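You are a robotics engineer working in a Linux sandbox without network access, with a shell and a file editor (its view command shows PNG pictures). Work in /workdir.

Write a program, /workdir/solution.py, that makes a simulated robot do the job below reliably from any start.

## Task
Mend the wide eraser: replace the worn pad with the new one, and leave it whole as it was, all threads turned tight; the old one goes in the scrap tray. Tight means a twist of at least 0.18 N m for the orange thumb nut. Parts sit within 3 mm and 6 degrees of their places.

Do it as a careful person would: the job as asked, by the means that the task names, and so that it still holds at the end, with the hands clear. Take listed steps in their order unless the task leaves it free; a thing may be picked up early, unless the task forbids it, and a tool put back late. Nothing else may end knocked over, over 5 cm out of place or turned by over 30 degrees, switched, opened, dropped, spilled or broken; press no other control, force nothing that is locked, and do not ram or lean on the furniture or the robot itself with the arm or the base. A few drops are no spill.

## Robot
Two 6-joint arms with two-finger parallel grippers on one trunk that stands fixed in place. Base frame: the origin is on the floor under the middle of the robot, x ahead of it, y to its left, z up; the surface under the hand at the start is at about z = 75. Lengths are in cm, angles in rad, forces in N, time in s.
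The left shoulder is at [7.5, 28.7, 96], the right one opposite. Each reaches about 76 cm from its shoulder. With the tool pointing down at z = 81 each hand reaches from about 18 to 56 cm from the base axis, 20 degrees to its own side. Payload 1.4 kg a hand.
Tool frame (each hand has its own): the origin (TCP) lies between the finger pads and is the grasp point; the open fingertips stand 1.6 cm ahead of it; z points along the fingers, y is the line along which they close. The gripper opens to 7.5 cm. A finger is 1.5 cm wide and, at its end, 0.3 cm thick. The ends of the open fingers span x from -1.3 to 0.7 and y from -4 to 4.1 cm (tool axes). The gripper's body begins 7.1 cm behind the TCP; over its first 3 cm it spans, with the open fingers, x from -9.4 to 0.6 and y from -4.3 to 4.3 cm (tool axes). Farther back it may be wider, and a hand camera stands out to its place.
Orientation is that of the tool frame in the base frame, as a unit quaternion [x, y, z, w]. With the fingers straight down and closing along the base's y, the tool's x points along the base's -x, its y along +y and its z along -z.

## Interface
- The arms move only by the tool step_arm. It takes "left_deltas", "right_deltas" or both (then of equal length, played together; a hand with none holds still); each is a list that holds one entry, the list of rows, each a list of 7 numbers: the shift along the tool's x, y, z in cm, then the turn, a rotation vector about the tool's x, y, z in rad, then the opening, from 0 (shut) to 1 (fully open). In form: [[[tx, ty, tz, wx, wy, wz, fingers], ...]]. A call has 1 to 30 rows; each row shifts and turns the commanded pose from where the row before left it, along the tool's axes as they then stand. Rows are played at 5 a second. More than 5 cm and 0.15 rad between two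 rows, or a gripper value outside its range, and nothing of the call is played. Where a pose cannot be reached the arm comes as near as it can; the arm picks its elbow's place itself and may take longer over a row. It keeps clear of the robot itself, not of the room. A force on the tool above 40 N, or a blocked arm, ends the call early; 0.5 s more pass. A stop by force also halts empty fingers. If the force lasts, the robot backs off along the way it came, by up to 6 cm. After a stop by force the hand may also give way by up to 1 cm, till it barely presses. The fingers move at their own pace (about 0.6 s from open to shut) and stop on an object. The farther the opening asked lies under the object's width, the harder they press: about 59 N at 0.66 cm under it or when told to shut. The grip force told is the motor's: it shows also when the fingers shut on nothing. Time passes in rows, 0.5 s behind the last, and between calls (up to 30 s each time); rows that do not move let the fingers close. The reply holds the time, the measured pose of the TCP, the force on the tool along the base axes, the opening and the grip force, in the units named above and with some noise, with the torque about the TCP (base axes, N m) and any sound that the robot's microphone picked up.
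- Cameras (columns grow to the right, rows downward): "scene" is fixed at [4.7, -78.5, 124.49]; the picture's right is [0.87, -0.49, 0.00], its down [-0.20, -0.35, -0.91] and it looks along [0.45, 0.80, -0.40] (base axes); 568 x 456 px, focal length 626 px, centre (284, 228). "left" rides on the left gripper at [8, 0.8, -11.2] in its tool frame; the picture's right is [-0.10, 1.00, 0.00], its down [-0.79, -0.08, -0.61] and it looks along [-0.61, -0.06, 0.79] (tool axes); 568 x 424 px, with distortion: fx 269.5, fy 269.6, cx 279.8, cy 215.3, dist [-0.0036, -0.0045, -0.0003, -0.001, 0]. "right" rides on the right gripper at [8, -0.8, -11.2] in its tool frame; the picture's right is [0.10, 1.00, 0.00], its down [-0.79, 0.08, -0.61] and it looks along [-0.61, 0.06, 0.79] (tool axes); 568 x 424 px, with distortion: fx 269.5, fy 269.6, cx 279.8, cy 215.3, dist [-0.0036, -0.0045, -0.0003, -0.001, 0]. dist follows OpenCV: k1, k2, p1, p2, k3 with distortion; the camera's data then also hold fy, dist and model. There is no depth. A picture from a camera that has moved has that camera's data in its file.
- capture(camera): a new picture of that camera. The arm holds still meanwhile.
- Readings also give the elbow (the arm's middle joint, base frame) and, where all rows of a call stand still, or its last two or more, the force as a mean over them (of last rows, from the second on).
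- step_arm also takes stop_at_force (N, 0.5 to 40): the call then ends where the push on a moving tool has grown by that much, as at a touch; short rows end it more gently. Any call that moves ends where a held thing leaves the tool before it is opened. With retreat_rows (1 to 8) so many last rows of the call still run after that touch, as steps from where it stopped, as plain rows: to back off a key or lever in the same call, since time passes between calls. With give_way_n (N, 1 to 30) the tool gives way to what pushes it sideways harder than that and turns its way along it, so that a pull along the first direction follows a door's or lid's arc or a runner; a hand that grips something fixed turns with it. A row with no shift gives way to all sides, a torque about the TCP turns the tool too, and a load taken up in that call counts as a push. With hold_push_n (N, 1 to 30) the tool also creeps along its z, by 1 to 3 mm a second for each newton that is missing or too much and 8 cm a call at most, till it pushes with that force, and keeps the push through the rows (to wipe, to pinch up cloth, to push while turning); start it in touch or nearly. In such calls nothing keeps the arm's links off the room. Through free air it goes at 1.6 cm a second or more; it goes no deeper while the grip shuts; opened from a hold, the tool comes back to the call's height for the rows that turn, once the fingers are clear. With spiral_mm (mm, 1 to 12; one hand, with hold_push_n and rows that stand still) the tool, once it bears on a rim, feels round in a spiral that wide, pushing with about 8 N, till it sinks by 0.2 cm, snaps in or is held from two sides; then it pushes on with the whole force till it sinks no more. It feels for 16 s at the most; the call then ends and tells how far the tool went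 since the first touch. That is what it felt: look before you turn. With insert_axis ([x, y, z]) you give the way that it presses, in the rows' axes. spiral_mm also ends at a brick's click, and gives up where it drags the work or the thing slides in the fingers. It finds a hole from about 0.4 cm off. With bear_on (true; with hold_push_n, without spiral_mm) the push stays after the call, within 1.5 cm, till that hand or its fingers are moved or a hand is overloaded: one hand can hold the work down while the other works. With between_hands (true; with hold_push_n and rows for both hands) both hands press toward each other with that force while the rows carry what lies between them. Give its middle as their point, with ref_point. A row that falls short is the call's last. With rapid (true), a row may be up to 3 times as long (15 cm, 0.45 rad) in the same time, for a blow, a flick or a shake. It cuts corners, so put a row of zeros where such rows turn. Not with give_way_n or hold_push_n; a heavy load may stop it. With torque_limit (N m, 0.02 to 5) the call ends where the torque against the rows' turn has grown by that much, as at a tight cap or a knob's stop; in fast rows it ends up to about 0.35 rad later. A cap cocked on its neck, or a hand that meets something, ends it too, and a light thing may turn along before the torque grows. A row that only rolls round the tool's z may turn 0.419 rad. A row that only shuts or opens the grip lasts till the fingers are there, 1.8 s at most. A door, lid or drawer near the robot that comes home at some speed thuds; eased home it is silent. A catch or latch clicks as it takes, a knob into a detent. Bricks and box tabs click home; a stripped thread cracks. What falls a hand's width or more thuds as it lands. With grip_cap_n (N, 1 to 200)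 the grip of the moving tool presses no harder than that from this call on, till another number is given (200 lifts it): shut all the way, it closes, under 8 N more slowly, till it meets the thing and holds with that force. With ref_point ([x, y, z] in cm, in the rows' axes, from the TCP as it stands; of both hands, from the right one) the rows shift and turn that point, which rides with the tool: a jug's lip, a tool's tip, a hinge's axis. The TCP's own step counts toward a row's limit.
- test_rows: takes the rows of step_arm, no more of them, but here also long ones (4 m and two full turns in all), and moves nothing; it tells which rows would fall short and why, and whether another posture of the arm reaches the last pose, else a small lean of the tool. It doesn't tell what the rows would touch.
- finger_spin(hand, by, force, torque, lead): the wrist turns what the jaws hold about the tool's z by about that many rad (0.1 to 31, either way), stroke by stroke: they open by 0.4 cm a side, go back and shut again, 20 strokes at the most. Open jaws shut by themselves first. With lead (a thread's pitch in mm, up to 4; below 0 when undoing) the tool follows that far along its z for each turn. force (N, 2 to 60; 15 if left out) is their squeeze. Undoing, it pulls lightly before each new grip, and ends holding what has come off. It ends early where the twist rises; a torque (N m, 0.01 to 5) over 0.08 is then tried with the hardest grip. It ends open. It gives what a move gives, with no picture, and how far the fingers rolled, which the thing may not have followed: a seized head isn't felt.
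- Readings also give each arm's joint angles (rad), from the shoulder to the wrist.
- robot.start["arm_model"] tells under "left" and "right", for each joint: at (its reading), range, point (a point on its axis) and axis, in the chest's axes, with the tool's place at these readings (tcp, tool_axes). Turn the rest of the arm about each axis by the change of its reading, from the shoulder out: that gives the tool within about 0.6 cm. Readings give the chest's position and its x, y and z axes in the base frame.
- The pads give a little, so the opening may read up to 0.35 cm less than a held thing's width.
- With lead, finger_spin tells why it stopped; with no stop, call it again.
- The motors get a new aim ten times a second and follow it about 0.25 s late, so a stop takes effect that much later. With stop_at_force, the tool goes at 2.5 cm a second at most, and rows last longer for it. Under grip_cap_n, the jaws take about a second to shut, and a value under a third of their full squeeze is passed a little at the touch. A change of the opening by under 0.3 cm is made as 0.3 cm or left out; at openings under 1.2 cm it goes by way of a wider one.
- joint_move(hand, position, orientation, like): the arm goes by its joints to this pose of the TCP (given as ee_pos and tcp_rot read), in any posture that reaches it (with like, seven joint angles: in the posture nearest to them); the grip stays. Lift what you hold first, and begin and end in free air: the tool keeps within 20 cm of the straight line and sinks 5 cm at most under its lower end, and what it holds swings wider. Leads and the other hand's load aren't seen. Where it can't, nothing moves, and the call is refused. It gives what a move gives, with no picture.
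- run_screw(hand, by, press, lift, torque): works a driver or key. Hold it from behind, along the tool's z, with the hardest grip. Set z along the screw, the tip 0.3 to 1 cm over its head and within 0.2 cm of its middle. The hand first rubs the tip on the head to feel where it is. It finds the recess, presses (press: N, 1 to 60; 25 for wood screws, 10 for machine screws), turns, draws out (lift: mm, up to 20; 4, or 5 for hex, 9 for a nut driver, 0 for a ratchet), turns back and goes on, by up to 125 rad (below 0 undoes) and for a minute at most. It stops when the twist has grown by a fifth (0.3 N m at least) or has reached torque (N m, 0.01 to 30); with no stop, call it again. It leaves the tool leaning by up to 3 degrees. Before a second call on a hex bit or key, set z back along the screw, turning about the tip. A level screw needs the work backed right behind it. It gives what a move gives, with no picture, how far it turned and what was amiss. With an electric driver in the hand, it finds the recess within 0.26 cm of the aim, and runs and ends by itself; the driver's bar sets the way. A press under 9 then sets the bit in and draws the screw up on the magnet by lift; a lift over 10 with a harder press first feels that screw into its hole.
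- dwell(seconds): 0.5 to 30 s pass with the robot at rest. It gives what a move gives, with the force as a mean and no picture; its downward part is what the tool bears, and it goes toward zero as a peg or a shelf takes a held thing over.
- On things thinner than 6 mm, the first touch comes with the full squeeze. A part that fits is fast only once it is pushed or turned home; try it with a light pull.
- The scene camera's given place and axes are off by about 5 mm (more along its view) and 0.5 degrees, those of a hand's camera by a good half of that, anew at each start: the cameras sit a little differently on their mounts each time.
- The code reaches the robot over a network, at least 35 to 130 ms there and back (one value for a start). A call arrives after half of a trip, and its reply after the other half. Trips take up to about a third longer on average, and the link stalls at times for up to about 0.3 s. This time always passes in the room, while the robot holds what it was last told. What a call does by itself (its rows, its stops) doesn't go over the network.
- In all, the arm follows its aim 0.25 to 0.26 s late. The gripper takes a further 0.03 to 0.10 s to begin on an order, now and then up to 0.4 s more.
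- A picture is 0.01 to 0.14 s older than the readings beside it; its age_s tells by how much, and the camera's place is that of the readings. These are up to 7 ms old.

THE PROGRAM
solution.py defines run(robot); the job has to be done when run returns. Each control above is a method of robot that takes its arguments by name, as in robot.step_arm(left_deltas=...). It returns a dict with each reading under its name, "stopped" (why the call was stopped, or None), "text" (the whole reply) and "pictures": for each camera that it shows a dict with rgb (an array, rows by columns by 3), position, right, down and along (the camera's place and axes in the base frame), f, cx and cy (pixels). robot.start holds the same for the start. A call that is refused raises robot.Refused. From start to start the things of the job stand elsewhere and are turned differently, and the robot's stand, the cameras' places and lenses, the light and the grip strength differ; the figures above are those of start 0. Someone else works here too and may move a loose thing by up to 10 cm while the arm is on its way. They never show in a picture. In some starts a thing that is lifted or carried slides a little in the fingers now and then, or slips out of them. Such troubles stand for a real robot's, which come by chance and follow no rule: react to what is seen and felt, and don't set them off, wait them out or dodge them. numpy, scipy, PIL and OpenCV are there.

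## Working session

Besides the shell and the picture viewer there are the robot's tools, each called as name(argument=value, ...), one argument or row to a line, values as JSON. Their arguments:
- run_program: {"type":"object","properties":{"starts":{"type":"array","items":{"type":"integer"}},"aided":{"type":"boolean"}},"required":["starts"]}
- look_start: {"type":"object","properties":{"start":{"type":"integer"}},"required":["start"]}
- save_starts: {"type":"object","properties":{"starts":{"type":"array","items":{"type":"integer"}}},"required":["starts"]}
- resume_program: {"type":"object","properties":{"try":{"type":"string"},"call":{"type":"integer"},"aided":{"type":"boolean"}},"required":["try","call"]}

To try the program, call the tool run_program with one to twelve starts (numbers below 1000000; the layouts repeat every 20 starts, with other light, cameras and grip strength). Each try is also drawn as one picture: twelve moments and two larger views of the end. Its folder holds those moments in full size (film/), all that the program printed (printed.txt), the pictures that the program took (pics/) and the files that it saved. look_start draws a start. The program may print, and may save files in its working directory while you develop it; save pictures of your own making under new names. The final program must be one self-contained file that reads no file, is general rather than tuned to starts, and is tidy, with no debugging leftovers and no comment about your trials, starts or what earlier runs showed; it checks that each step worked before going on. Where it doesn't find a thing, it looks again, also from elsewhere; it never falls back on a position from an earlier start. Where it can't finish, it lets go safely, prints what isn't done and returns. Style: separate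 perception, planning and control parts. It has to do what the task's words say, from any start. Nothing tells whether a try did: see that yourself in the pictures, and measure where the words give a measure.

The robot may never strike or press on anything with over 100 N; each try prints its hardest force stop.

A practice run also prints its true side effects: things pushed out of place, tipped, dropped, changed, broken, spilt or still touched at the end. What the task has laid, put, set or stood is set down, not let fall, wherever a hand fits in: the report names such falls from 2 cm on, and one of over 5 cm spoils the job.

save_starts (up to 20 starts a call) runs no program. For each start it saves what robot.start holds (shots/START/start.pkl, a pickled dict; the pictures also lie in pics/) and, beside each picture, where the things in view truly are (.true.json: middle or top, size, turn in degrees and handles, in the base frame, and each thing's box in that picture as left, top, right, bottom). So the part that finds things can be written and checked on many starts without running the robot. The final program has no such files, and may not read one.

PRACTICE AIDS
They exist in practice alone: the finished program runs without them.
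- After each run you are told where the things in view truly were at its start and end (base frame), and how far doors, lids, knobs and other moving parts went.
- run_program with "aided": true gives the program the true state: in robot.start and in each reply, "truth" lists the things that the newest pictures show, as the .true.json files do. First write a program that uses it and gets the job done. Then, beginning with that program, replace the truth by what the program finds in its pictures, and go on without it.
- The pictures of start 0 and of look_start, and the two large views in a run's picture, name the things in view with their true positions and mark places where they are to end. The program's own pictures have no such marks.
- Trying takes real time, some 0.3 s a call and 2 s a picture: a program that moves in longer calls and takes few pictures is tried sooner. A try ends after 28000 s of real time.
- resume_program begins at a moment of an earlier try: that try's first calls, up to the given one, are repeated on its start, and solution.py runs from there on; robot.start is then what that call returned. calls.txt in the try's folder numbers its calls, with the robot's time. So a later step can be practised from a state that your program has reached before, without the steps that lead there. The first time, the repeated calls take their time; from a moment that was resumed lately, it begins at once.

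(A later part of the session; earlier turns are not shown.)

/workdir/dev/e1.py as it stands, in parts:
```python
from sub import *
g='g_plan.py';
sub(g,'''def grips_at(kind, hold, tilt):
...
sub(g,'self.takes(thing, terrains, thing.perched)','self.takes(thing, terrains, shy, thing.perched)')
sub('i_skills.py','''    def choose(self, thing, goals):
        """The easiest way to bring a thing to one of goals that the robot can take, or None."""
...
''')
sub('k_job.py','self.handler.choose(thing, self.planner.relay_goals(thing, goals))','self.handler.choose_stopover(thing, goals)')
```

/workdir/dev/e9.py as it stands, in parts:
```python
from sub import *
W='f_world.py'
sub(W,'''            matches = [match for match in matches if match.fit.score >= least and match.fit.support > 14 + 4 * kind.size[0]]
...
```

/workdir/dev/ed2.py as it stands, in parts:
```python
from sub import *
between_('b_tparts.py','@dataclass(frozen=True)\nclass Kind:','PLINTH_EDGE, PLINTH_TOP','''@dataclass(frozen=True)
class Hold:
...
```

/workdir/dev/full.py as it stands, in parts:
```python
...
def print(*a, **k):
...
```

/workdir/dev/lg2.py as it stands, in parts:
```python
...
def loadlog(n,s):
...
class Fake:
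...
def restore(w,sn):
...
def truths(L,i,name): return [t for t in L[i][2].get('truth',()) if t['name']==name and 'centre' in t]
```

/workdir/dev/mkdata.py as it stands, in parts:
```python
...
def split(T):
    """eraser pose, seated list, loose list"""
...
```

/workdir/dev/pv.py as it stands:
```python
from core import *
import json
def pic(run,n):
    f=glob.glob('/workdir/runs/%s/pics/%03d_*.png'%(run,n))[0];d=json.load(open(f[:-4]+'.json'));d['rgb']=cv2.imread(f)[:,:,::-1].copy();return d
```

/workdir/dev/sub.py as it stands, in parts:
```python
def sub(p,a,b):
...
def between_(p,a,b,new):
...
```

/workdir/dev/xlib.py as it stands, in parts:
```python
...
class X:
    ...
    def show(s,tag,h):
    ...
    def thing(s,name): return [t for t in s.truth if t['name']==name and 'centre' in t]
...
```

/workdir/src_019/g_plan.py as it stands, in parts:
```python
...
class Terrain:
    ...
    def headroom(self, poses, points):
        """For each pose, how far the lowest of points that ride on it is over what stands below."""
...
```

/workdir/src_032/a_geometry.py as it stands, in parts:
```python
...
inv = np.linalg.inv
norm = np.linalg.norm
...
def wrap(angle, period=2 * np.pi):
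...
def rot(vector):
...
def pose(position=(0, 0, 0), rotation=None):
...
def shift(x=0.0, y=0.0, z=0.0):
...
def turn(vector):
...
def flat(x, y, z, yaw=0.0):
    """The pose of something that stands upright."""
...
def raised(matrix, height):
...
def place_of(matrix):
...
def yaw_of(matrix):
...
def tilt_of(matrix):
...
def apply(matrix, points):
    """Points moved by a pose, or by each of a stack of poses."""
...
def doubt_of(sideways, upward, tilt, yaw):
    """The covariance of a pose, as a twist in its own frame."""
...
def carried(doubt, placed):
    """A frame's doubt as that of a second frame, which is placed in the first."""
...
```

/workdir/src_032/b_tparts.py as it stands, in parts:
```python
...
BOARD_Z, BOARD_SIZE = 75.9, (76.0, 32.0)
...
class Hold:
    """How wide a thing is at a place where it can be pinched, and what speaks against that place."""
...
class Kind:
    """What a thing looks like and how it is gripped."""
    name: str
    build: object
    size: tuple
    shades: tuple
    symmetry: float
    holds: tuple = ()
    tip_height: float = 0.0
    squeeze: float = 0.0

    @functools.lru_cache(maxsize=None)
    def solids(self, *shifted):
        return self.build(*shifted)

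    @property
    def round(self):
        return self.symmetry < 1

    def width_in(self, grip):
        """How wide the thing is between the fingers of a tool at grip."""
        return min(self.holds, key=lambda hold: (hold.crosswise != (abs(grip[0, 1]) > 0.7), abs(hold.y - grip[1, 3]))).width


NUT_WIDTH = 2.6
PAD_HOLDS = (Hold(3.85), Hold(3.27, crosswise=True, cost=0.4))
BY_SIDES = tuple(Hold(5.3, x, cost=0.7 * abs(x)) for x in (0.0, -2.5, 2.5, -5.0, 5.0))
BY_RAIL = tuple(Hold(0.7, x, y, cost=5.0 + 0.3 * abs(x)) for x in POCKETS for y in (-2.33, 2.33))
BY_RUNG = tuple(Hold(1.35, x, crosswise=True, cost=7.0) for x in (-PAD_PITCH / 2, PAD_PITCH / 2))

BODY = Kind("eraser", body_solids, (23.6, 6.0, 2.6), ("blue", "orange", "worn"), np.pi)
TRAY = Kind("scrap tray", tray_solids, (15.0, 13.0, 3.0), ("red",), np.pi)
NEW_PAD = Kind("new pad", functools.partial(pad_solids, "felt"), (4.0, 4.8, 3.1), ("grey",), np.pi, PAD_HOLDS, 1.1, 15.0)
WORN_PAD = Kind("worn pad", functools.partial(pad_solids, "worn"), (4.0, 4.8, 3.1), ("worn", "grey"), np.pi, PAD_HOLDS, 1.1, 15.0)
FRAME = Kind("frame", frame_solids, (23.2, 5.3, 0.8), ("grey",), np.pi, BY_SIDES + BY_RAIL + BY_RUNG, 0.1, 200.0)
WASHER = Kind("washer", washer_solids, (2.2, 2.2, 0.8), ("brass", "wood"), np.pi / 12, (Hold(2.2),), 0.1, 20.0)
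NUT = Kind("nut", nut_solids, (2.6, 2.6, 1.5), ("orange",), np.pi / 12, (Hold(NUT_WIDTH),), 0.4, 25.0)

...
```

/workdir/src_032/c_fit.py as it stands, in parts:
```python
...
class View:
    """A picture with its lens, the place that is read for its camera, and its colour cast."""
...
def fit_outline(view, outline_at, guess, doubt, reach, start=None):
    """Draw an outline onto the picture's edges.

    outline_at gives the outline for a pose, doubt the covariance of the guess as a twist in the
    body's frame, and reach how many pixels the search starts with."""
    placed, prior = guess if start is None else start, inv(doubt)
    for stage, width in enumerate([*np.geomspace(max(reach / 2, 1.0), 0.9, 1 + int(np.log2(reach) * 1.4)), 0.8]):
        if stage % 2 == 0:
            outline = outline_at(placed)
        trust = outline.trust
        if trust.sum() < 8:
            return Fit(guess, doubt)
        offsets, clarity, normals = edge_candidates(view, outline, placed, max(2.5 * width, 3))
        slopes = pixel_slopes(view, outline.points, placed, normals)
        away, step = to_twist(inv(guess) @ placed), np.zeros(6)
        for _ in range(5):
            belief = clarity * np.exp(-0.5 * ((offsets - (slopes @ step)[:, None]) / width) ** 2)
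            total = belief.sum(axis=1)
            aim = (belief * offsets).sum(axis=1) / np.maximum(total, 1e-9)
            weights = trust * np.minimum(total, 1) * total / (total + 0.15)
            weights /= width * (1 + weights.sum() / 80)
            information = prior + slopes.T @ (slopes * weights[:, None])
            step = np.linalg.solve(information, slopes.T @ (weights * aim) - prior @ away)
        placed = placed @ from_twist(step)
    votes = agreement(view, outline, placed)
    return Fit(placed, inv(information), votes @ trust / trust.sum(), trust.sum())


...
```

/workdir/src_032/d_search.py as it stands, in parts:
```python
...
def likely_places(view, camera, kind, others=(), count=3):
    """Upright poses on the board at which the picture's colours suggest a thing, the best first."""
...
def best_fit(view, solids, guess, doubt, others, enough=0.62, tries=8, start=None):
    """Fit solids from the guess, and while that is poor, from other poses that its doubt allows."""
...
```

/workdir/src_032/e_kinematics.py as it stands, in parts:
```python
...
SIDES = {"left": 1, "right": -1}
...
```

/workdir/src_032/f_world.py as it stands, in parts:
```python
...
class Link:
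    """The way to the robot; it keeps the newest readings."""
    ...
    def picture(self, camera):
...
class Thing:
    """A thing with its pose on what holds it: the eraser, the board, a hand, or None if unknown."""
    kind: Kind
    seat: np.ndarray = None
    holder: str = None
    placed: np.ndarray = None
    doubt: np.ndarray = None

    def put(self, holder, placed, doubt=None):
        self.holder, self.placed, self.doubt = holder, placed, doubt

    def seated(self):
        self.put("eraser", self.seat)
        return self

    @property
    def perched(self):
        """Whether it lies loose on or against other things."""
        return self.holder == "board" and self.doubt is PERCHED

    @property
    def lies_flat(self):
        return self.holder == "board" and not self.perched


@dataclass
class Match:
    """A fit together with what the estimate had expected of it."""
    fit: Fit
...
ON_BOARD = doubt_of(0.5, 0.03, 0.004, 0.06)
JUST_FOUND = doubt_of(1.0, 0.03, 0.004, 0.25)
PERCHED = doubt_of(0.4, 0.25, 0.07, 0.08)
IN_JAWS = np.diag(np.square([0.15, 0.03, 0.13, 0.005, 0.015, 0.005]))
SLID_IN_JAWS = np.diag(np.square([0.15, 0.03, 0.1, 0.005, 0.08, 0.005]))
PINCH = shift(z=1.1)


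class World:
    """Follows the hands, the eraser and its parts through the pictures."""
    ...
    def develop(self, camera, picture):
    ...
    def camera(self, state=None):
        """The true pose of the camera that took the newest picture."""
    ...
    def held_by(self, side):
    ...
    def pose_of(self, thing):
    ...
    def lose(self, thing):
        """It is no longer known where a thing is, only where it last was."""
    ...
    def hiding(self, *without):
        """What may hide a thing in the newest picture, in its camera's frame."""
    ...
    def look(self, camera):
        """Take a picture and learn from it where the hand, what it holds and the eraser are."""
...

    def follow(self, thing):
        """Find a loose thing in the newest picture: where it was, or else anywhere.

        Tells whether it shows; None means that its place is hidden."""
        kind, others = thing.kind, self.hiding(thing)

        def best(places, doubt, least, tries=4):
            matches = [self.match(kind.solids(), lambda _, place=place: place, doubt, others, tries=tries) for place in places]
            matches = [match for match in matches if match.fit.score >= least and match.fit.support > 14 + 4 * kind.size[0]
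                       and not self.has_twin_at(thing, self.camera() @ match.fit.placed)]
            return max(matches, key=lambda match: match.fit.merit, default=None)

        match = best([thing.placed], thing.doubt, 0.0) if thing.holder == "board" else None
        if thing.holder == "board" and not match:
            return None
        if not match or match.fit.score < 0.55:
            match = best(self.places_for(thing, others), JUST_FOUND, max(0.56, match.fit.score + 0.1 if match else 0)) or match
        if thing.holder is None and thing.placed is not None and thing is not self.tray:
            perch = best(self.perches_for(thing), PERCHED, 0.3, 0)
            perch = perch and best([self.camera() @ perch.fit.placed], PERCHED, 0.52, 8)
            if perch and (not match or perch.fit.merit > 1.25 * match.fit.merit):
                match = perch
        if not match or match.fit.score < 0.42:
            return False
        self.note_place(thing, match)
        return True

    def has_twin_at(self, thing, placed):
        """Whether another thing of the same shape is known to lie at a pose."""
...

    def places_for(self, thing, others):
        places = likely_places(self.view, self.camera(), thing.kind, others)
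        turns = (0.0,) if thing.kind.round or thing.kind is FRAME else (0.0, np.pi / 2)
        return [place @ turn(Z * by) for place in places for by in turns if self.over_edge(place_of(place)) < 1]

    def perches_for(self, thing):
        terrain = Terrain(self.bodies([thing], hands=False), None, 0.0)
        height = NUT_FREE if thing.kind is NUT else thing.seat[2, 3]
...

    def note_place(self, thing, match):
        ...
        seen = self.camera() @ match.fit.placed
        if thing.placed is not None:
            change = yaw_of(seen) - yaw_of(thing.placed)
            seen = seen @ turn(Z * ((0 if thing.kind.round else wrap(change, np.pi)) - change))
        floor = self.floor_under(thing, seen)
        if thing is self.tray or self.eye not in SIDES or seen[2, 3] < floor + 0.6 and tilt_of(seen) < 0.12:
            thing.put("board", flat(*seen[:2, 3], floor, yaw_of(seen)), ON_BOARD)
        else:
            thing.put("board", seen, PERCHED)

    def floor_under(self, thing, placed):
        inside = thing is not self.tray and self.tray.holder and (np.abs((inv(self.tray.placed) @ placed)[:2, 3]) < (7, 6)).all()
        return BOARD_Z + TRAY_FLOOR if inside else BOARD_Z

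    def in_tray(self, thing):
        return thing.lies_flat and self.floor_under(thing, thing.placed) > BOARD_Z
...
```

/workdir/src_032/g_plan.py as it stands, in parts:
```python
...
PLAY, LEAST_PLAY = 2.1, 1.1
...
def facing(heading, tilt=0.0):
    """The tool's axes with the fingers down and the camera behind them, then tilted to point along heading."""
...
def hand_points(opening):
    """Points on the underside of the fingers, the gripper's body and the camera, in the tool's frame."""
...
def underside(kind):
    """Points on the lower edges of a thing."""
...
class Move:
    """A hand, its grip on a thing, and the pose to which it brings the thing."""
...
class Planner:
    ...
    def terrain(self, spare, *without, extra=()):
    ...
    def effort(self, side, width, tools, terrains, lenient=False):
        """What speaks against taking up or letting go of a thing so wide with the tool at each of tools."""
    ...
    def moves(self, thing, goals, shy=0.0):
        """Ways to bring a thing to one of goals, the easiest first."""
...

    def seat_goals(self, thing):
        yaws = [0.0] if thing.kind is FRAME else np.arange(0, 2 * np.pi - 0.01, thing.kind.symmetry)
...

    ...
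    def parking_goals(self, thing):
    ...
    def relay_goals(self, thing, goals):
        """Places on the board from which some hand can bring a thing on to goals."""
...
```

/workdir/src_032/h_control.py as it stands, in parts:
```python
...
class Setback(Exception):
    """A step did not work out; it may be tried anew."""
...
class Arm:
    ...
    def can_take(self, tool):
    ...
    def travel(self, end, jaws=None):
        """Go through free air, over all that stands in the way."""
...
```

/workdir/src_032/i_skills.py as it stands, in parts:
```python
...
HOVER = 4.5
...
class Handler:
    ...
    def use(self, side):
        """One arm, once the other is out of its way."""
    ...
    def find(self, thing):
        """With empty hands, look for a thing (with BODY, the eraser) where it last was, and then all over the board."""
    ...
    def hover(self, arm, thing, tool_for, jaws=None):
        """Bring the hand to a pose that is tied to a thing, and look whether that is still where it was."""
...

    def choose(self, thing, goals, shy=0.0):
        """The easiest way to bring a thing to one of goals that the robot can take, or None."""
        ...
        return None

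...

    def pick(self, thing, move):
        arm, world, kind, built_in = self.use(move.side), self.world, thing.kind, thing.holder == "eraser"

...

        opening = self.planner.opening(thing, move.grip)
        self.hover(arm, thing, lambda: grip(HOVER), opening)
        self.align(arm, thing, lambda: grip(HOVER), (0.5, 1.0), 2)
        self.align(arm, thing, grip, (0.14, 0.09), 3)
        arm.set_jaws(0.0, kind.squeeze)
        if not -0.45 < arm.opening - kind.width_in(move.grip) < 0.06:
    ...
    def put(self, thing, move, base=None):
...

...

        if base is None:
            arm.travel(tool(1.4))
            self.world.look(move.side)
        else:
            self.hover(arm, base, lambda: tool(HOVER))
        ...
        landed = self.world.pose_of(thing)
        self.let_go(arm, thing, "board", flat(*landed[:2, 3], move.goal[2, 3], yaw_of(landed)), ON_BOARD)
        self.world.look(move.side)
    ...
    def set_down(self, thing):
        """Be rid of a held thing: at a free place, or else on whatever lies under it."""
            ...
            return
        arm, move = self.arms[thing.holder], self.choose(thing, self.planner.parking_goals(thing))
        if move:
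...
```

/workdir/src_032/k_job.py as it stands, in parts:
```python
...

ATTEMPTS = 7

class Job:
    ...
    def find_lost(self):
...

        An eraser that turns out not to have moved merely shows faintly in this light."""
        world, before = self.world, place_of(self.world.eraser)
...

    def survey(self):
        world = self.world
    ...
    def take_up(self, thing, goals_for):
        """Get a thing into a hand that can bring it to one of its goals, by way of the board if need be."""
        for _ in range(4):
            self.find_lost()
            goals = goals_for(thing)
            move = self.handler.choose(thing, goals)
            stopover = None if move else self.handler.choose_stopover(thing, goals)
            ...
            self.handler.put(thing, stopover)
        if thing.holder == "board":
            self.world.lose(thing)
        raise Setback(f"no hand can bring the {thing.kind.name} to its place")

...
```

View /workdir/v/a.png

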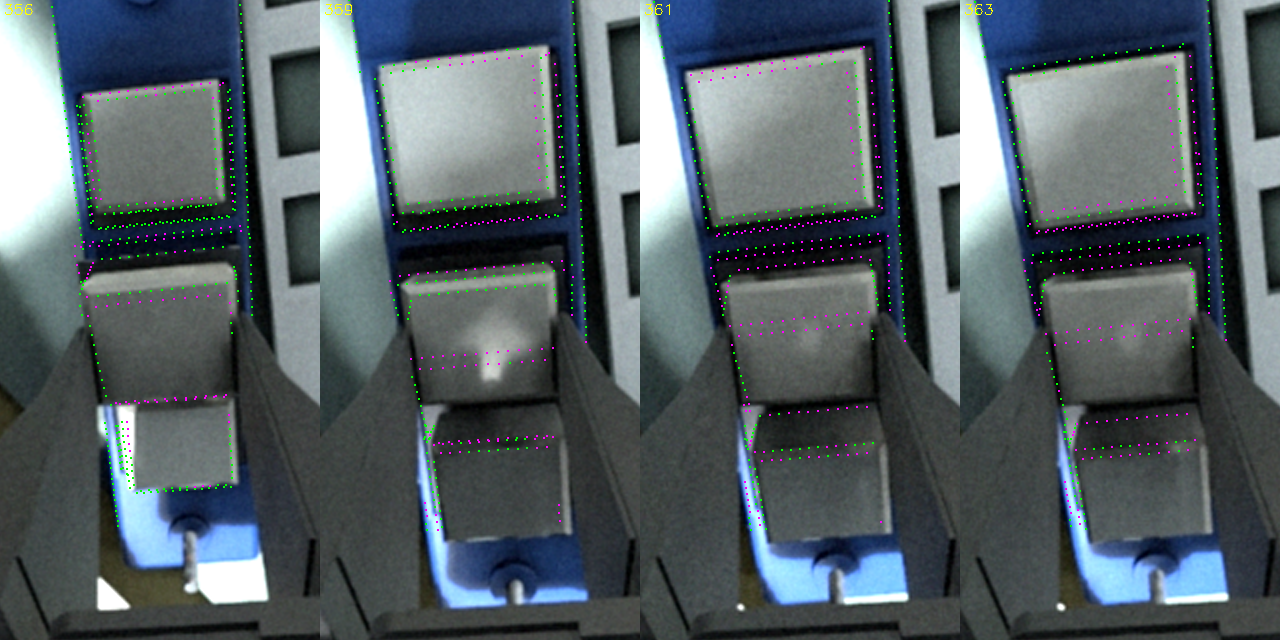

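```bash
cd /workdir/dev; sed -n 68,113p ../src/a_geometry.py; cat > e2.py <<'E'
from sub import *
t,w,g,i,k='b_tparts.py','f_world.py','g_plan.py','i_skills.py','k_job.py'
sub(t,'''    """What a thing looks like and how it is gripped."""''','''    """What a thing looks like, how it is gripped, and the turns by which it may fall over."""''')
sub(t,'''    squeeze: float = 0.0
''','''    squeeze: float = 0.0
    falls: tuple = ()
''')
sub(t,'''    def width_in(self, grip):''','''    def lying(self, axes):
        """The thing's pose with such axes, when its middle is over the origin and its lowest point level with that."""
        lowest = (np.vstack([solid.corners for solid in self.solids()]) @ axes[2]).min()
        return pose((*(-axes[:2, 2] * self.size[2] / 2), -lowest), axes)

    def width_in(self, grip):''')
between_(t,'PAD_HOLDS =','BY_SIDES','''PAD_HOLDS = (Hold(3.85), Hold(3.27, crosswise=True, cost=0.4))
PAD_FALLS = ((1.75, 0, 0), (0, 1.73, 0))
ON_RIM, UPSIDE_DOWN = (np.pi / 2, 0, 0), (np.pi, 0, 0)
''')
between_(t,'NEW_PAD = Kind','FRAME = Kind','''NEW_PAD, WORN_PAD = (Kind(name, functools.partial(pad_solids, felt), (4.0, 4.8, 3.1), shades, np.pi, PAD_HOLDS, 1.1, 15.0, PAD_FALLS)
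                     for name, felt, shades in (("new pad", "felt", ("grey",)), ("worn pad", "worn", ("worn", "grey"))))
''')
sub(t,'(Hold(2.2),), 0.1, 20.0)','(Hold(2.2),), 0.1, 20.0, (ON_RIM,))')
sub(t,'(Hold(NUT_WIDTH),), 0.4, 25.0)','(Hold(NUT_WIDTH),), 0.4, 25.0, (ON_RIM, UPSIDE_DOWN))')

sub(w,'''    doubt: np.ndarray = None

    def put''','''    doubt: np.ndarray = None
    faintest: float = 0.42

    def put''')
sub(w,'''        return self.holder == "board" and not self.perched
''','''        return self.holder == "board" and not self.perched

    @property
    def fallen_over(self):
        return self.lies_flat and tilt_of(self.placed) > 1.0
''')
between_(w,'    def follow(self, thing):','    def has_twin_at','''    def best_match(self, thing, places, doubt, least, tries=4):
        """The best fit of a loose thing near one of places that scores at least so much, or None."""
        kind, others = thing.kind, self.hiding(thing)
        matches = [self.match(kind.solids(), lambda _, place=place: place, carried(doubt, pose(axes=place[:3, :3])), others, tries=tries)
                   for place in places]
        matches = [match for match in matches if match.fit.score >= least and match.fit.support > 14 + 4 * kind.size[0]
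                   and not self.has_twin_at(thing, self.camera() @ match.fit.placed)]
        return max(matches, key=lambda match: match.fit.merit, default=None)

    def better_match(self, thing, match, places, doubt):
        """The best fit near one of many rough places if that is clearly better than match, and else match."""
        rival = self.best_match(thing, places, doubt, 0.3, 0)
        rival = rival and self.best_match(thing, [self.camera() @ rival.fit.placed], doubt, 0.52, 8)
        return rival if rival and (not match or rival.fit.merit > 1.25 * match.fit.merit) else match

    def follow(self, thing):
        """Find a loose thing in the newest picture: where it was, or else anywhere.

        Tells whether it shows; None means that its place is hidden."""
        match = self.best_match(thing, [thing.placed], thing.doubt, 0.0) if thing.holder == "board" else None
        if thing.holder == "board" and not match:
            return None
        if not match or match.fit.score < 0.55:
            match = self.best_match(thing, self.places_for(thing), JUST_FOUND, max(0.56, match.fit.score + 0.1 if match else 0)) or match
        if thing.holder is None and thing.placed is not None and thing is not self.tray:
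            match = self.better_match(thing, match, self.perches_for(thing), PERCHED)
        if thing.kind.falls and thing.placed is not None and (not match or match.fit.score < (0.8 if thing.kind is NUT else 0.6)):
            match = self.better_match(thing, match, self.falls_for(thing, match), JUST_FOUND)
        if not match or match.fit.score < thing.faintest:
            return False
        self.note_place(thing, match)
        return True

    def notice_strays(self, thing, placed):
        """Whether the newest picture shows that other things have come to lie near a place for a thing."""
        found = False
        for other in self.things:
            if other is not thing and other.holder in ("board", None):
                near = (thing.kind.size[0] + other.kind.size[0]) / 2 + 5.0
                places = [place for place in self.places_for(other) if apart(place, placed) < near and apart(place, other.placed) > 2.0]
                match = self.best_match(other, places, JUST_FOUND, 0.58)
                if match and apart(self.camera() @ match.fit.placed, other.placed) > 1.5:
                    self.note_place(other, match)
                    found = True
        return found

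''')
sub(w,'''    def places_for(self, thing, others):
        places = likely_places(self.view, self.camera(), thing.kind, others)
''','''    def places_for(self, thing):
        places = likely_places(self.view, self.camera(), thing.kind, self.hiding(thing))
''')
sub(w,'''    def perches_for(self, thing):''','''    def falls_for(self, thing, match):
        """All the ways in which a thing may lie where it matches, or else where its colours show."""
        kind = thing.kind
        spots = [self.camera() @ match.fit.placed] if match and match.fit.score > 0.35 else self.places_for(thing)[::1 if kind.round else 2]
        middles = [spot @ shift(z=kind.size[2] / 2) for spot in spots]
        lies = [kind.lying(rot(Z * yaw) @ rot(fall)) for fall in ((0, 0, 0), *kind.falls)
                for yaw in np.arange(1 if kind.round and fall is not ON_RIM else 12) * np.pi / 6]
        return [shift(*middle[:2, 3], self.floor_under(thing, middle)) @ lie for middle in middles for lie in lies]

    def perches_for(self, thing):''')
between_(w,'''        if thing.placed is not None:
            change = yaw_of(seen)''','    def floor_under','''        floor = self.floor_under(thing, seen)
        if tilt_of(seen) > 1.2:
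            return thing.put("board", raised(seen, floor + thing.kind.lying(seen[:3, :3])[2, 3] - seen[2, 3]), FALLEN)
        if thing.placed is not None:
            change = yaw_of(seen) - yaw_of(thing.placed)
            seen = seen @ turn(Z * ((0 if thing.kind.round else wrap(change, np.pi)) - change))
        if thing is self.tray or self.eye not in SIDES or seen[2, 3] < floor + 0.6 and tilt_of(seen) < 0.12:
            return thing.put("board", flat(*seen[:2, 3], floor, yaw_of(seen)), ON_BOARD)
        return thing.put("board", seen, PERCHED)

''')
sub(w,'PERCHED = doubt_of','FALLEN = doubt_of(0.5, 0.03, 0.01, 0.15)\nPERCHED = doubt_of')
E
./py e2.py; grep -n "apart" ../src/[a-z]_*.py | cut -c1-150
```

```text
def raised(matrix, height):
    return shift(z=height) @ matrix


def place_of(matrix):
    return matrix[..., :3, 3].copy()


def yaw_of(matrix):
    return np.arctan2(matrix[1, 0], matrix[0, 0])


def tilt_of(matrix):
    return np.arccos(np.clip(matrix[2, 2], -1, 1))


def apply(matrix, points):
    """Points moved by a pose, or by each of a stack of poses."""
    return np.asarray(points, float) @ matrix[..., :3, :3].swapaxes(-1, -2) + matrix[..., None, :3, 3]


def to_twist(matrix):
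    return np.concatenate([matrix[:3, 3], rotvec(matrix)])


def from_twist(twist):
    return pose(twist[:3], rot(twist[3:]))


def between(start, end, share):
    """The pose that lies a share of the way from start to end."""
    return start @ from_twist(share * to_twist(inv(start) @ end))


def doubt_of(sideways, upward, tilt, yaw):
    """The covariance of a pose, as a twist in its own frame."""
    return np.diag(np.square([sideways, sideways, upward, tilt, tilt, yaw]))


def carried(doubt, placed):
    """A frame's doubt as that of a second frame, which is placed in the first."""
    back = inv(placed)
    slopes = np.kron(np.eye(2), back[:3, :3])
    slopes[:3, 3:] = np.cross(place_of(back), back[:3, :3].T).T
    return slopes @ doubt @ slopes.T
../src/d_search.py:46:def peaks(scores, yaws, apart, count, least):
../src/d_search.py:52:        scores[:, norm(GRID - GRID[row, column], axis=2) < apart] = least
../src/f_world.py:330:                places = [place for place in self.places_for(other) if apart(place, placed) < near and apart(place, other.placed
../src/f_world.py:332:                if match and apart(self.camera() @ match.fit.placed, other.placed) > 1.5:
../src/g_plan.py:137:            apart, turned = norm(tools[..., :2, 3] - mishap[:2, 3], axis=-1), norm(tools[..., :3, :3] - mishap[:3, :3], axis=(-2,
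../src/g_plan.py:138:            cost = cost + 0.6 * np.exp(-(apart / 3) ** 2 - (turned / 0.6) ** 2)
../src/k_job.py:11:    """Takes the eraser apart, changes the pad and builds it up again."""
```

```bash
cd /workdir/dev; grep -n "^def pose\|^def rot(" -A3 ../src/a_geometry.py; sed -i 's/apart(/spacing(/g' ../src/f_world.py; cat > e3.py <<'E'
from sub import *
t,w,g,i,k='b_tparts.py','f_world.py','g_plan.py','i_skills.py','k_job.py'
sub('a_geometry.py','def yaw_of(matrix):','''def spacing(first, second):
    """How far apart poses lie, seen from above."""
    return norm(first[..., :2, 3] - second[..., :2, 3], axis=-1)


def yaw_of(matrix):''')
sub(g,'norm(tools[..., :2, 3] - mishap[:2, 3], axis=-1)','spacing(tools, mishap)')
between_(w,'''        floor = self.floor_under(thing, seen)
        if tilt_of(seen) > 1.2''','    def floor_under','''        floor, tilt = self.floor_under(thing, seen), tilt_of(seen)
        if thing.placed is not None and tilt < 1.2:
            change = yaw_of(seen) - yaw_of(thing.placed)
            seen = seen @ turn(Z * ((0 if thing.kind.round else wrap(change, np.pi)) - change))
        if tilt > 1.2:
            thing.put("board", raised(seen, floor + thing.kind.lying(seen[:3, :3])[2, 3] - seen[2, 3]), FALLEN)
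        elif thing is self.tray or self.eye not in SIDES or seen[2, 3] < floor + 0.6 and tilt < 0.12:
            thing.put("board", flat(*seen[:2, 3], floor, yaw_of(seen)), ON_BOARD)
        else:
            thing.put("board", seen, PERCHED)

''')
sub(w,'return self.lies_flat and tilt_of(self.placed) > 1.0','return self.holder == "board" and self.doubt is FALLEN')
sub(g,'''    def seat_goals(self, thing):''','''    def rightings(self, thing):
        """Ways to tip a fallen thing toward upright: the tool takes it leaning one way and lets go leaning the other."""
        kind, start, places, terrains, options = thing.kind, thing.placed, self.parking_goals(thing), self.terrains(thing), []
        pinch = place_of(start @ shift(z=0.68 * kind.size[2]))
        pinch[2] = max(pinch[2], BOARD_Z + 0.8)
        for side, swing, lean in itertools.product(SIDES, np.arange(12) * np.pi / 6, (0.6, -0.6)):
            tool = pose(pinch, facing(np.arctan2(start[1, 2], start[0, 2]) + swing, lean)) @ inv(PINCH)
            grip = inv(start) @ tool
            lie = kind.lying(facing(0, -lean) @ grip[:3, :3].T)
            if tilt_of(lie) < tilt_of(start) - 1.13:
                taking, leaving = (self.effort(side, kind.width_in(grip), tools, terrains, lenient)
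                                   for tools, lenient in ((tool[None], True), (places.poses @ lie @ grip, False)))
                costs = taking + leaving + places.costs - 0.5 * lean
                options += [(costs[k], Move(side, grip, places.poses[k] @ lie)) for k in np.argsort(costs)[:3] if np.isfinite(costs[k])]
        return [move for _, move in sorted(options, key=lambda option: option[0])]

    def is_free(self, thing, move):
        """Whether there is room at a move's goal for the thing and the hand."""
        hand = apply(move.grip, hand_points(thing.kind.width_in(move.grip) + LEAST_PLAY))
        return self.terrain(0.0, thing).headroom(move.goal, np.vstack([hand, underside(thing.kind)])) > -0.5

    def seat_goals(self, thing):''')
between_(i,'    def choose(self, thing, goals','    def pick(','''    def choose(self, thing, moves):
        """The first of moves that the robot can take, or None."""
        for move in moves[:12]:
            arm = self.use(move.side)
            if arm.can_take(self.world.pose_of(thing) @ move.grip) and arm.can_take(move.goal @ move.grip):
                return move
        return None

    def choose_stopover(self, thing, goals):
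        """A way to a place from which a thing can go on to goals; if its middle is out of reach, it is pinched shy of that."""
        if thing.fallen_over:
            return self.choose(thing, self.planner.rightings(thing))
        places = self.planner.relay_goals(thing, goals)
        return next(filter(None, (self.choose(thing, self.planner.moves(thing, places, shy)) for shy in (0.0, 0.45, 0.85))), None)

''')
sub(i,'''        self.hover(arm, thing, lambda: grip(HOVER), opening)
''','''        self.hover(arm, thing, lambda: grip(HOVER), opening)
        if thing.lies_flat and world.notice_strays(thing, thing.placed):
            raise Setback(f"something has come to lie beside the {kind.name}")
''')
sub(i,'''            arm.travel(tool(1.4))
            self.world.look(move.side)
''','''            arm.travel(tool(3.4))
            self.world.look(move.side)
            if self.world.notice_strays(thing, move.goal) or not self.planner.is_free(thing, move):
                raise Setback(f"the place for the {thing.kind.name} is no longer free")
''')
sub(i,'move.goal[2, 3], yaw_of(landed))','self.world.floor_under(thing, landed), yaw_of(landed))')
sub(i,'self.choose(thing, self.planner.parking_goals(thing))','self.choose(thing, self.planner.moves(thing, self.planner.parking_goals(thing)))')
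sub(k,'move = self.handler.choose(thing, goals)','move = None if thing.fallen_over else self.handler.choose(thing, self.planner.moves(thing, goals))')
sub(k,'for _ in range(4):','for _ in range(5):')
sub(k,'''        if thing.holder == "board":
            self.world.lose(thing)
''','''        self.handler.set_down(thing)
        if thing.holder == "board":
            self.world.lose(thing)
''')
sub(k,'ATTEMPTS = 7','ATTEMPTS = 9')
between_(k,'        An eraser that turns out','    def survey','''        What turns out not to have moved merely shows faintly in this light."""
        world, before = self.world, self.world.eraser
        if world.missed_by:
            self.handler.find(BODY)
            world.faintest *= 0.75 if spacing(world.eraser, before) < 0.5 else 1
        for thing in world.things:
            if thing.holder is None and (thing is world.tray or not any(map(world.held_by, SIDES))):
                before = thing.placed
                self.handler.find(thing)
                thing.faintest *= 0.8 if norm(place_of(thing.placed) - place_of(before)) < 0.5 else 1

''')
E
./py e3.py; sed -i 's/\bgap\b/gap_/g' fuzz2.py; cat > u10.py <<'E'
from pv import *
# tipped nut in 032_start150
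run='032_start150';tint=View(pic(run,100)).board_tint
for n in (100,274,278,383,386,388,638,640):
    v=View(pic(run,n),tint);C=v.camera;out=[]
    P=likely_places(v,C,NUT)[0]
    for fall in ((0,0,0),ON_RIM,UPSIDE_DOWN):
        fs=[]
        for yaw in np.arange(12 if fall is ON_RIM else 1)*np.pi/6:
            Q=P@NUT.lying(rot(Z*yaw)@rot(fall));fs.append(best_fit(v,NUT.solids(),inv(C)@Q,carried(doubt_of(1,.5,.04,.25),pose(axes=Q[:3,:3])),[],tries=0))
        f=max(fs,key=lambda f:f.merit);out.append('%.2f/%d m%.2f'%(f.score,f.support,f.merit))
    print(n,out)
E
./py u10.py
```

```text
40:def rot(vector):
41-    return cv2.Rodrigues(np.asarray(vector, float))[0]
42-
43-
--
48:def pose(position=(0, 0, 0), rotation=None):
49-    matrix = np.eye(4)
50-    matrix[:3, 3] = position
51-    if rotation is not None:Traceback (most recent call last):
  File "/workdir/dev/u10.py", line 10, in <module>
    Q=P@NUT.lying(rot(Z*yaw)@rot(fall));fs.append(best_fit(v,NUT.solids(),inv(C)@Q,carried(doubt_of(1,.5,.04,.25),pose(axes=Q[:3,:3])),[],tries=0))
                                                                                                                  ~~~~^^^^^^^^^^^^^^^
TypeError: pose() got an unexpected keyword argument 'axes'
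```

```bash
cd /workdir/dev; sed -i 's/pose(axes=/pose(rotation=/' u10.py ../src/f_world.py; ./py u10.py; nproc; ls -d ../runs/*/log0.pkl | cut -d/ -f3 | tr '\n' ' '; cat > u11.py <<'E'
from lg2 import *
# false alarms of the fallen and stray tests on logged runs
for a in sys.argv[1:]:
    n,s=map(int,a.split('_start'));L,S=loadlog(n,s);w=World(Fake(L));cnt=[0,0,0,0];tt=[];ts=[];ratios=[]
    _bm=World.better_match
    def bm(self,thing,match,places,doubt):
        r=_bm(self,thing,None,places,doubt)
        if r and match and tilt_of(self.camera()@r.fit.placed)>1.2: ratios.append((round(r.fit.merit/max(match.fit.merit,.01),2),thing.kind.name,i,round(match.fit.score,2),round(r.fit.score,2),int(r.fit.support),int(norm(place_of(r.fit.placed)))))
        return r if r and (not match or r.fit.merit>1.25*match.fit.merit) else match
    w.better_match=lambda *a:bm(w,*a)
    for (tag,i),sn in S.items():
        if tag!='after' or L[i][0]!='capture' or sn[-1]['board'] is None or i<12: continue
        cam,P=picture(L,i);restore(w,sn[-1]);w.develop(cam,P)
        c=w.tool(cam)
        for t in w.things:
            restore(w,sn[-1])
            if t.lies_flat and t.kind.falls and spacing(t.placed,c)<12:
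                t0=time.time();r=w.follow(t);tt.append(time.time()-t0);cnt[0]+=r is not None;cnt[1]+=t.fallen_over
        restore(w,sn[-1])
        if c[2,3]<86 and (w.held_by(cam) or spacing(c,w.eraser)>12):
            old=[t.placed for t in w.things];t0=time.time();r=w.notice_strays(Thing(FRAME),c);ts.append(time.time()-t0);cnt[2]+=1;cnt[3]+=r
            for t,o in zip(w.things,old):
                if t.placed is not o: print('  stray',a,i,t.kind.name,place_of(o)[:2],'->',place_of(t.placed)[:2],[(u['name'],u['centre'][:2]) for u in L[i][2]['truth'] if 'centre' in u and norm(u['centre'][:2]-t.placed[:2,3])<2.5])
    print(a,'follows %d fallen %d | looks %d strays %d'%tuple(cnt),'t %.2f %.2f'%(np.mean(tt),np.mean(ts)),str(sorted(ratios)[::-1][:3]).replace('np.float64','').replace(' ',''),flush=True)
E
(./py u11.py 028_start11{0,1,2,3,4,5} > /tmp/o1 2>&1 & ./py u11.py 028_start11{6,7,8,9} 028_start12{0,1} 033_start147 > /tmp/o2 2>&1; wait); cat /tmp/o1 /tmp/o2 | cut -c1-250
```

```text
100 ['0.88/80 m2.36', '0.68/87 m1.63', '0.69/105 m1.78']
274 ['0.82/80 m2.11', '0.60/85 m1.33', '0.65/104 m1.61']
278 ['0.44/81 m0.70', '0.82/71 m2.06', '0.37/105 m0.50']
383 ['0.39/75 m0.53', '0.77/70 m1.87', '0.39/100 m0.54']
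386 ['0.35/74 m0.35', '0.78/71 m1.92', '0.33/94 m0.33']
388 ['0.41/81 m0.61', '0.79/71 m1.93', '0.31/92 m0.22']
638 ['0.48/81 m0.87', '0.84/74 m2.15', '0.43/100 m0.72']
640 ['0.50/80 m0.93', '0.72/94 m1.84', '0.45/101 m0.81']
2
019_start0 019_start1 019_start10 019_start14 019_start16 019_start2 019_start3 019_start9 020_start1 020_start20 020_start28 020_start29 020_start30 020_start31 020_start34 020_start37 021_start1 021_start25 021_start26 021_start27 021_start29 021_start32 021_start34 021_start35 021_start38 021_start39 022_start12 022_start3 022_start4 022_start5 022_start6 022_start7 023_start40 023_start41 023_start48 023_start49 023_start50 023_start51 023_start53 023_start55 023_start56 023_start57 023_start58 023_start59 024_start42 024_start43 024_start44 024_start45 024_start46 024_start47 024_start48 024_start49 024_start50 024_start52 024_start54 024_start55 026_start103 027_start103 028_start110 028_start111 028_start112 028_start113 028_start114 028_start115 028_start116 028_start117 028_start118 028_start119 028_start120 028_start121 031_start136 033_start147 Traceback (most recent call last):
  File "/workdir/dev/u11.py", line 4, in <module>
    n,s=map(int,a.split('_start'));L,S=loadlog(n,s);w=World(Fake(L));cnt=[0,0,0,0];tt=[];ts=[];ratios=[]
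                                                      ~~~~~^^^^^^^^^
  File "/workdir/src/f_world.py", line 106, in __init__
    self.estimate.tie_to_reading(side, link.reading(side))
                                       ^^^^^^^^^^^^
AttributeError: 'Fake' object has no attribute 'reading'
Traceback (most recent call last):
  File "/workdir/dev/u11.py", line 4, in <module>
    n,s=map(int,a.split('_start'));L,S=loadlog(n,s);w=World(Fake(L));cnt=[0,0,0,0];tt=[];ts=[];ratios=[]
                                                      ~~~~~^^^^^^^^^
  File "/workdir/src/f_world.py", line 106, in __init__
    self.estimate.tie_to_reading(side, link.reading(side))
                                       ^^^^^^^^^^^^
AttributeError: 'Fake' object has no attribute 'reading'
```

```bash
cd /workdir/dev; sed -i 's/World(Fake(L))/World(Link(Fake(L)))/' u11.py; (./py u11.py 028_start11{0,1,2,3,4,5} > /tmp/o1 2>&1 & ./py u11.py 028_start11{6,7,8,9} 028_start12{0,1} 033_start147 > /tmp/o2 2>&1; wait); cat /tmp/o1 /tmp/o2 | cut -c1-220; grep -c "follow.*tilt 1[5-8][0-9] z" ../runs/0*/log.txt | grep -v ":0";  grep -c "follow.*tilt \([89][0-9]\|10[0-9]\) z" ../runs/0*/log.txt | grep -v ":0"
```

```text
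  stray 028_start110 207 scrap tray [ 47.54 -14.92] -> [ 45.67 -18.  ] []
  stray 028_start110 209 scrap tray [ 47.54 -14.92] -> [ 46.75 -18.26] []
  stray 028_start110 227 scrap tray [ 47.54 -14.92] -> [ 46.5  -16.11] [('scrap tray', [46.1, -15.0])]
  stray 028_start110 229 scrap tray [ 47.54 -14.92] -> [ 46.74 -18.48] []
  stray 028_start110 269 scrap tray [ 47.54 -14.92] -> [ 46.23 -17.39] [('scrap tray', [46.1, -15.0])]
  stray 028_start110 287 scrap tray [ 47.54 -14.92] -> [ 44.95 -16.11] [('scrap tray', [46.1, -15.0])]
  stray 028_start110 289 scrap tray [ 47.54 -14.92] -> [ 46.18 -15.89] [('scrap tray', [46.1, -15.0])]
  stray 028_start110 291 scrap tray [ 47.54 -14.92] -> [ 46.53 -18.5 ] []
  stray 028_start110 295 scrap tray [ 47.91 -17.05] -> [ 46.34 -18.07] [('worn pad', [48.3, -16.9])]
  stray 028_start110 311 scrap tray [ 47.91 -17.05] -> [ 46.26 -17.91] [('worn pad', [48.3, -16.9])]
  stray 028_start110 315 scrap tray [ 47.91 -17.05] -> [ 46.23 -17.7 ] [('worn pad', [48.3, -16.9])]
  stray 028_start110 318 scrap tray [ 47.91 -17.05] -> [ 46.14 -16.23] [('worn pad', [48.3, -16.9]), ('scrap tray', [46.1, -15.1])]
  stray 028_start110 320 scrap tray [ 47.91 -17.05] -> [ 45.96 -15.58] [('scrap tray', [46.1, -15.1])]
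  stray 028_start110 322 scrap tray [ 47.91 -17.05] -> [ 46.02 -15.64] [('scrap tray', [46.1, -15.1])]
  stray 028_start110 327 scrap tray [ 47.91 -17.05] -> [ 46.06 -15.47] [('scrap tray', [46.1, -15.1])]
  stray 028_start110 329 scrap tray [ 47.91 -17.05] -> [ 46.1 -15.5] [('scrap tray', [46.1, -15.1])]
  stray 028_start110 348 scrap tray [ 47.91 -17.05] -> [ 46.88 -14.5 ] [('scrap tray', [46.1, -15.1])]
  stray 028_start110 351 scrap tray [ 47.91 -17.05] -> [ 46.15 -17.23] [('worn pad', [48.3, -16.9]), ('scrap tray', [46.1, -15.1])]
  stray 028_start110 355 scrap tray [ 47.91 -17.05] -> [ 46.11 -17.57] [('worn pad', [48.3, -16.9]), ('scrap tray', [46.1, -15.1])]
  stray 028_start110 358 scrap tray [ 47.91 -17.05] -> [ 46.07 -17.47] [('worn pad', [48.3, -16.9]), ('scrap tray', [46.1, -15.1])]
  stray 028_start110 360 scrap tray [ 47.91 -17.05] -> [ 46.2  -17.38] [('worn pad', [48.3, -16.9]), ('scrap tray', [46.1, -15.1])]
  stray 028_start110 362 scrap tray [ 47.91 -17.05] -> [ 46.18 -17.25] [('worn pad', [48.3, -16.9]), ('scrap tray', [46.1, -15.1])]
  stray 028_start110 409 scrap tray [ 47.91 -17.05] -> [ 46.22 -15.41] [('scrap tray', [46.1, -15.1])]
  stray 028_start110 412 scrap tray [ 47.91 -17.05] -> [ 45.37 -17.65] []
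  stray 028_start110 417 scrap tray [ 47.91 -17.05] -> [ 45.48 -17.58] []
  stray 028_start110 422 scrap tray [ 47.91 -17.05] -> [ 46.28 -15.35] [('scrap tray', [46.1, -15.1])]
  stray 028_start110 427 scrap tray [ 47.91 -17.05] -> [ 45.36 -17.64] []
  stray 028_start110 429 scrap tray [ 47.91 -17.05] -> [ 45.4  -17.62] []
  stray 028_start110 432 scrap tray [ 47.91 -17.05] -> [ 46.22 -15.35] [('scrap tray', [46.1, -15.1])]
  stray 028_start110 448 scrap tray [ 47.91 -17.05] -> [ 46.38 -15.38] [('worn pad', [48.3, -16.9]), ('scrap tray', [46.1, -15.1])]
  stray 028_start110 451 scrap tray [ 47.91 -17.05] -> [ 46.32 -15.45] [('worn pad', [48.3, -16.9]), ('scrap tray', [46.1, -15.1])]
  stray 028_start110 453 scrap tray [ 47.91 -17.05] -> [ 46.36 -15.41] [('worn pad', [48.3, -16.9]), ('scrap tray', [46.1, -15.1])]
  stray 028_start110 455 scrap tray [ 47.91 -17.05] -> [ 45.54 -17.86] []
028_start110 follows 106 fallen 0 | looks 72 strays 33 t 0.04 0.72 []
  stray 028_start111 82 scrap tray [ 40.6  -41.78] -> [ 39.6  -40.19] [('scrap tray', [40.6, -41.5])]
  stray 028_start111 86 scrap tray [ 40.6  -41.78] -> [ 39.62 -40.21] [('scrap tray', [40.6, -41.5])]
  stray 028_start111 284 washer [ 34.34 -19.51] -> [49.77 -1.26] [('orange thumb nut', [50.2, -0.2])]
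  stray 028_start111 669 scrap tray [ 40.49 -41.5 ] -> [ 39.46 -40.27] [('worn pad', [40.9, -41.8]), ('scrap tray', [40.6, -41.5])]
  stray 028_start111 671 scrap tray [ 40.49 -41.5 ] -> [ 39.36 -40.19] [('worn pad', [40.9, -41.8]), ('scrap tray', [40.6, -41.5])]
  stray 028_start111 673 scrap tray [ 40.49 -41.5 ] -> [ 39.41 -40.18] [('worn pad', [40.9, -41.8]), ('scrap tray', [40.6, -41.5])]
  stray 028_start111 675 scrap tray [ 40.49 -41.5 ] -> [ 39.45 -40.24] [('worn pad', [40.9, -41.8]), ('scrap tray', [40.6, -41.5])]
028_start111 follows 83 fallen 0 | looks 124 strays 7 t 0.13 0.51 []
  stray 028_start112 229 new pad [38.53 21.11] -> [37.76 -6.75] []
028_start112 follows 73 fallen 0 | looks 78 strays 1 t 0.04 0.71 []
028_start113 follows 84 fallen 0 | looks 64 strays 0 t 0.03 0.62 []
  stray 028_start114 321 scrap tray [ 31.24 -23.46] -> [ 32.65 -22.49] [('worn pad', [32.1, -23.0]), ('scrap tray', [31.9, -23.2])]
  stray 028_start114 326 scrap tray [ 31.24 -23.46] -> [ 32.64 -22.54] [('worn pad', [32.1, -23.0]), ('scrap tray', [31.9, -23.2])]
  stray 028_start114 328 scrap tray [ 31.24 -23.46] -> [ 32.57 -22.48] [('worn pad', [32.1, -23.0]), ('scrap tray', [31.9, -23.2])]
  stray 028_start114 330 scrap tray [ 31.24 -23.46] -> [ 32.63 -22.54] [('worn pad', [32.1, -23.0]), ('scrap tray', [31.9, -23.2])]
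  stray 028_start114 332 scrap tray [ 31.24 -23.46] -> [ 32.62 -22.47] [('worn pad', [32.1, -23.0]), ('scrap tray', [31.9, -23.2])]
028_start114 follows 59 fallen 0 | looks 77 strays 5 t 0.02 0.67 []
  stray 028_start115 211 frame [ 32.96 -19.98] -> [ 34.92 -24.23] []
  stray 028_start115 221 frame [ 32.99 -19.99] -> [ 29.5  -12.34] []
  stray 028_start115 259 frame [ 32.99 -19.99] -> [ 34.94 -24.33] []
028_start115 follows 92 fallen 0 | looks 70 strays 3 t 0.04 0.70 []
028_start116 follows 116 fallen 0 | looks 88 strays 0 t 0.08 0.61 []
  stray 028_start117 230 scrap tray [ 51.32 -13.93] -> [ 51.08 -17.54] []
  stray 028_start117 234 scrap tray [ 52.33 -16.67] -> [ 50.37 -15.35] [('worn pad', [50.5, -14.5]), ('scrap tray', [50.2, -14.2])]
  stray 028_start117 373 scrap tray [ 52.3 -16.9] -> [ 50.62 -15.19] [('worn pad', [50.5, -14.8]), ('scrap tray', [50.4, -14.3])]
  stray 028_start117 379 scrap tray [ 52.3 -16.9] -> [ 50.56 -15.19] [('worn pad', [50.5, -14.8]), ('scrap tray', [50.4, -14.3])]
028_start117 follows 115 fallen 0 | looks 71 strays 4 t 0.03 0.71 []
  stray 028_start118 180 scrap tray [ 46.56 -14.32] -> [ 47.31 -17.35] []
  stray 028_start118 182 scrap tray [ 46.56 -14.32] -> [ 47.11 -16.89] [('scrap tray', [46.5, -14.6])]
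  stray 028_start118 368 scrap tray [ 46.61 -14.37] -> [ 47.35 -19.58] []
  stray 028_start118 402 scrap tray [ 46.61 -14.37] -> [ 46.94 -16.81] [('worn pad', [46.7, -14.4]), ('scrap tray', [46.5, -14.6])]
  stray 028_start118 405 scrap tray [ 46.61 -14.37] -> [ 47.05 -16.95] [('scrap tray', [46.5, -14.6])]
  stray 028_start118 407 scrap tray [ 46.61 -14.37] -> [ 47.06 -17.  ] [('scrap tray', [46.5, -14.6])]
  stray 028_start118 409 scrap tray [ 46.61 -14.37] -> [ 48.5  -16.78] []
  stray 028_start118 411 scrap tray [ 46.61 -14.37] -> [ 47.04 -17.02] [('scrap tray', [46.5, -14.6])]
  stray 028_start118 416 scrap tray [ 46.61 -14.37] -> [ 47.07 -16.98] [('scrap tray', [46.5, -14.6])]
  stray 028_start118 421 scrap tray [ 46.61 -14.37] -> [ 47.03 -17.12] []
  stray 028_start118 425 scrap tray [ 46.61 -14.37] -> [ 47.01 -16.96] [('scrap tray', [46.5, -14.6])]
028_start118 follows 95 fallen 0 | looks 78 strays 11 t 0.07 0.76 []
028_start119 follows 55 fallen 0 | looks 78 strays 0 t 0.05 0.61 []
  stray 028_start120 225 new pad [38.87 27.48] -> [ 39.32 -11.62] []
028_start120 follows 38 fallen 0 | looks 72 strays 1 t 0.02 0.58 []
028_start121 follows 76 fallen 1 | looks 70 strays 0 t 0.09 0.64 [((1.45),'nut',329,(0.67),(0.86),33,22),((1.14),'newpad',145,(0.49),(0.56),32,24)]
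  stray 033_start147 93 scrap tray [41.95 -9.47] -> [40.21 -7.82] [('scrap tray', [40.6, -9.5])]
  stray 033_start147 219 scrap tray [41.95 -9.47] -> [39.16 -8.61] [('scrap tray', [40.6, -9.5])]
  stray 033_start147 223 scrap tray [41.95 -9.47] -> [39.19 -8.6 ] [('scrap tray', [40.6, -9.5])]
033_start147 follows 61 fallen 0 | looks 75 strays 3 t 0.16 0.65 []
../runs/022_start4/log.txt:4
../runs/022_start6/log.txt:3
../runs/022_start7/log.txt:3
../runs/028_start114/log.txt:4
```

```bash
cd /workdir/dev; cat > e4.py <<'E'
from sub import *
t,w,g,i,k='b_tparts.py','f_world.py','g_plan.py','i_skills.py','k_job.py'
between_(w,'        found = False\n        for other in self.things:','    def has_twin_at','''        found = False
        for other in self.things:
            near, plainly_moved = (thing.kind.size[0] + other.kind.size[0]) / 2 + 5.0, 1.5 + 0.33 * other.kind.size[0]
            if other is not thing and other.holder in ("board", None) and spacing(other.placed, placed) < near + STRAYING:
                places = [place for place in self.places_for(other) if spacing(place, placed) < near and spacing(place, other.placed) > plainly_moved]
                match = self.best_match(other, places, JUST_FOUND, 0.58)
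                if match and plainly_moved < spacing(self.camera() @ match.fit.placed, other.placed) < STRAYING:
                    self.note_place(other, match)
                    found = True
        return found

''')
sub(w,'PINCH = shift(z=1.1)\n','PINCH = shift(z=1.1)\nSTRAYING = 12.0\n')
E
./py e4.py; grep "follow.*tilt 1[5-8][0-9] z" ../runs/02[28]*/log.txt | cut -c1-80; cat > u12.py <<'E'
from lg2 import *
for a in sys.argv[1:]:
    n,s=map(int,a.split('_start'));L,S=loadlog(n,s);w=World(Link(Fake(L)));c=0
    for (tag,i),sn in S.items():
        if tag!='after' or L[i][0]!='capture' or sn[-1]['board'] is None or i<12: continue
        T=[t for t in truths(L,i,'orange thumb nut') if t['tilt']>60]
        if not T: continue
        cam,P=picture(L,i);restore(w,sn[-1]);w.develop(cam,P)
        for t in w.nuts:
            if t.holder=='board' and norm(t.placed[:2,3]-T[0]['centre'][:2])<2 and spacing(t.placed,w.tool(cam))<12 and c<8:
                out=[];c+=1
                for fall in ((0,0,0),UPSIDE_DOWN):
                    m=w.best_match(t,[flat(*t.placed[:2,3],BOARD_Z)@NUT.lying(rot(fall))],JUST_FOUND,0)
                    out.append(m and '%.2f/%d m%.2f'%(m.fit.score,m.fit.support,m.fit.merit))
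                print(a,i,T[0]['tilt'],out)
E
./py u12.py 022_start{4,6,7}
```

```text
../runs/022_start4/log.txt:   follow nut True 0.73/74 0.73/74 0.22/71 | board es
../runs/022_start4/log.txt:   follow nut True 0.70/193 0.72/81 | board est [38.8
../runs/022_start4/log.txt:   follow nut True 0.50/80 0.52/81 0.20/80 | board es
../runs/022_start4/log.txt:   follow nut True 0.52/79 0.52/80 0.32/80 | board es
../runs/022_start6/log.txt:   follow washer True 0.91/83 0.21/43 0.27/28 | board
../runs/022_start6/log.txt:   follow washer True 0.72/250 0.83/74 | board est [4
../runs/022_start6/log.txt:   follow washer True 0.64/161 0.87/70 | board est [4
../runs/022_start7/log.txt:   follow nut True 0.70/630 0.72/71 0.71/71 | board e
../runs/022_start7/log.txt:   follow nut True 0.73/348 0.77/81 | board est [30.6
../runs/022_start7/log.txt:   follow nut True 0.67/231 0.65/80 | board est [30.6
../runs/028_start114/log.txt:   follow washer True 0.33/27 0.94/17 0.10/65 | boa
../runs/028_start114/log.txt:   follow washer True 0.76/278 0.85/75 | board est 
../runs/028_start114/log.txt:   follow washer True 0.78/182 0.89/70 | board est 
../runs/028_start114/log.txt:   follow washer True 0.78/175 0.88/71 | board est 
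022_start4 480 180 ['0.71/81 m1.73', '0.70/101 m1.81']
022_start4 482 180 ['0.52/81 m1.00', '0.52/99 m1.07']
022_start4 485 180 ['0.52/80 m1.02', '0.52/99 m1.07']
022_start7 418 180 ['0.77/81 m1.94', '0.71/102 m1.87']
022_start7 421 180 ['0.66/80 m1.52', '0.74/102 m1.96']
```

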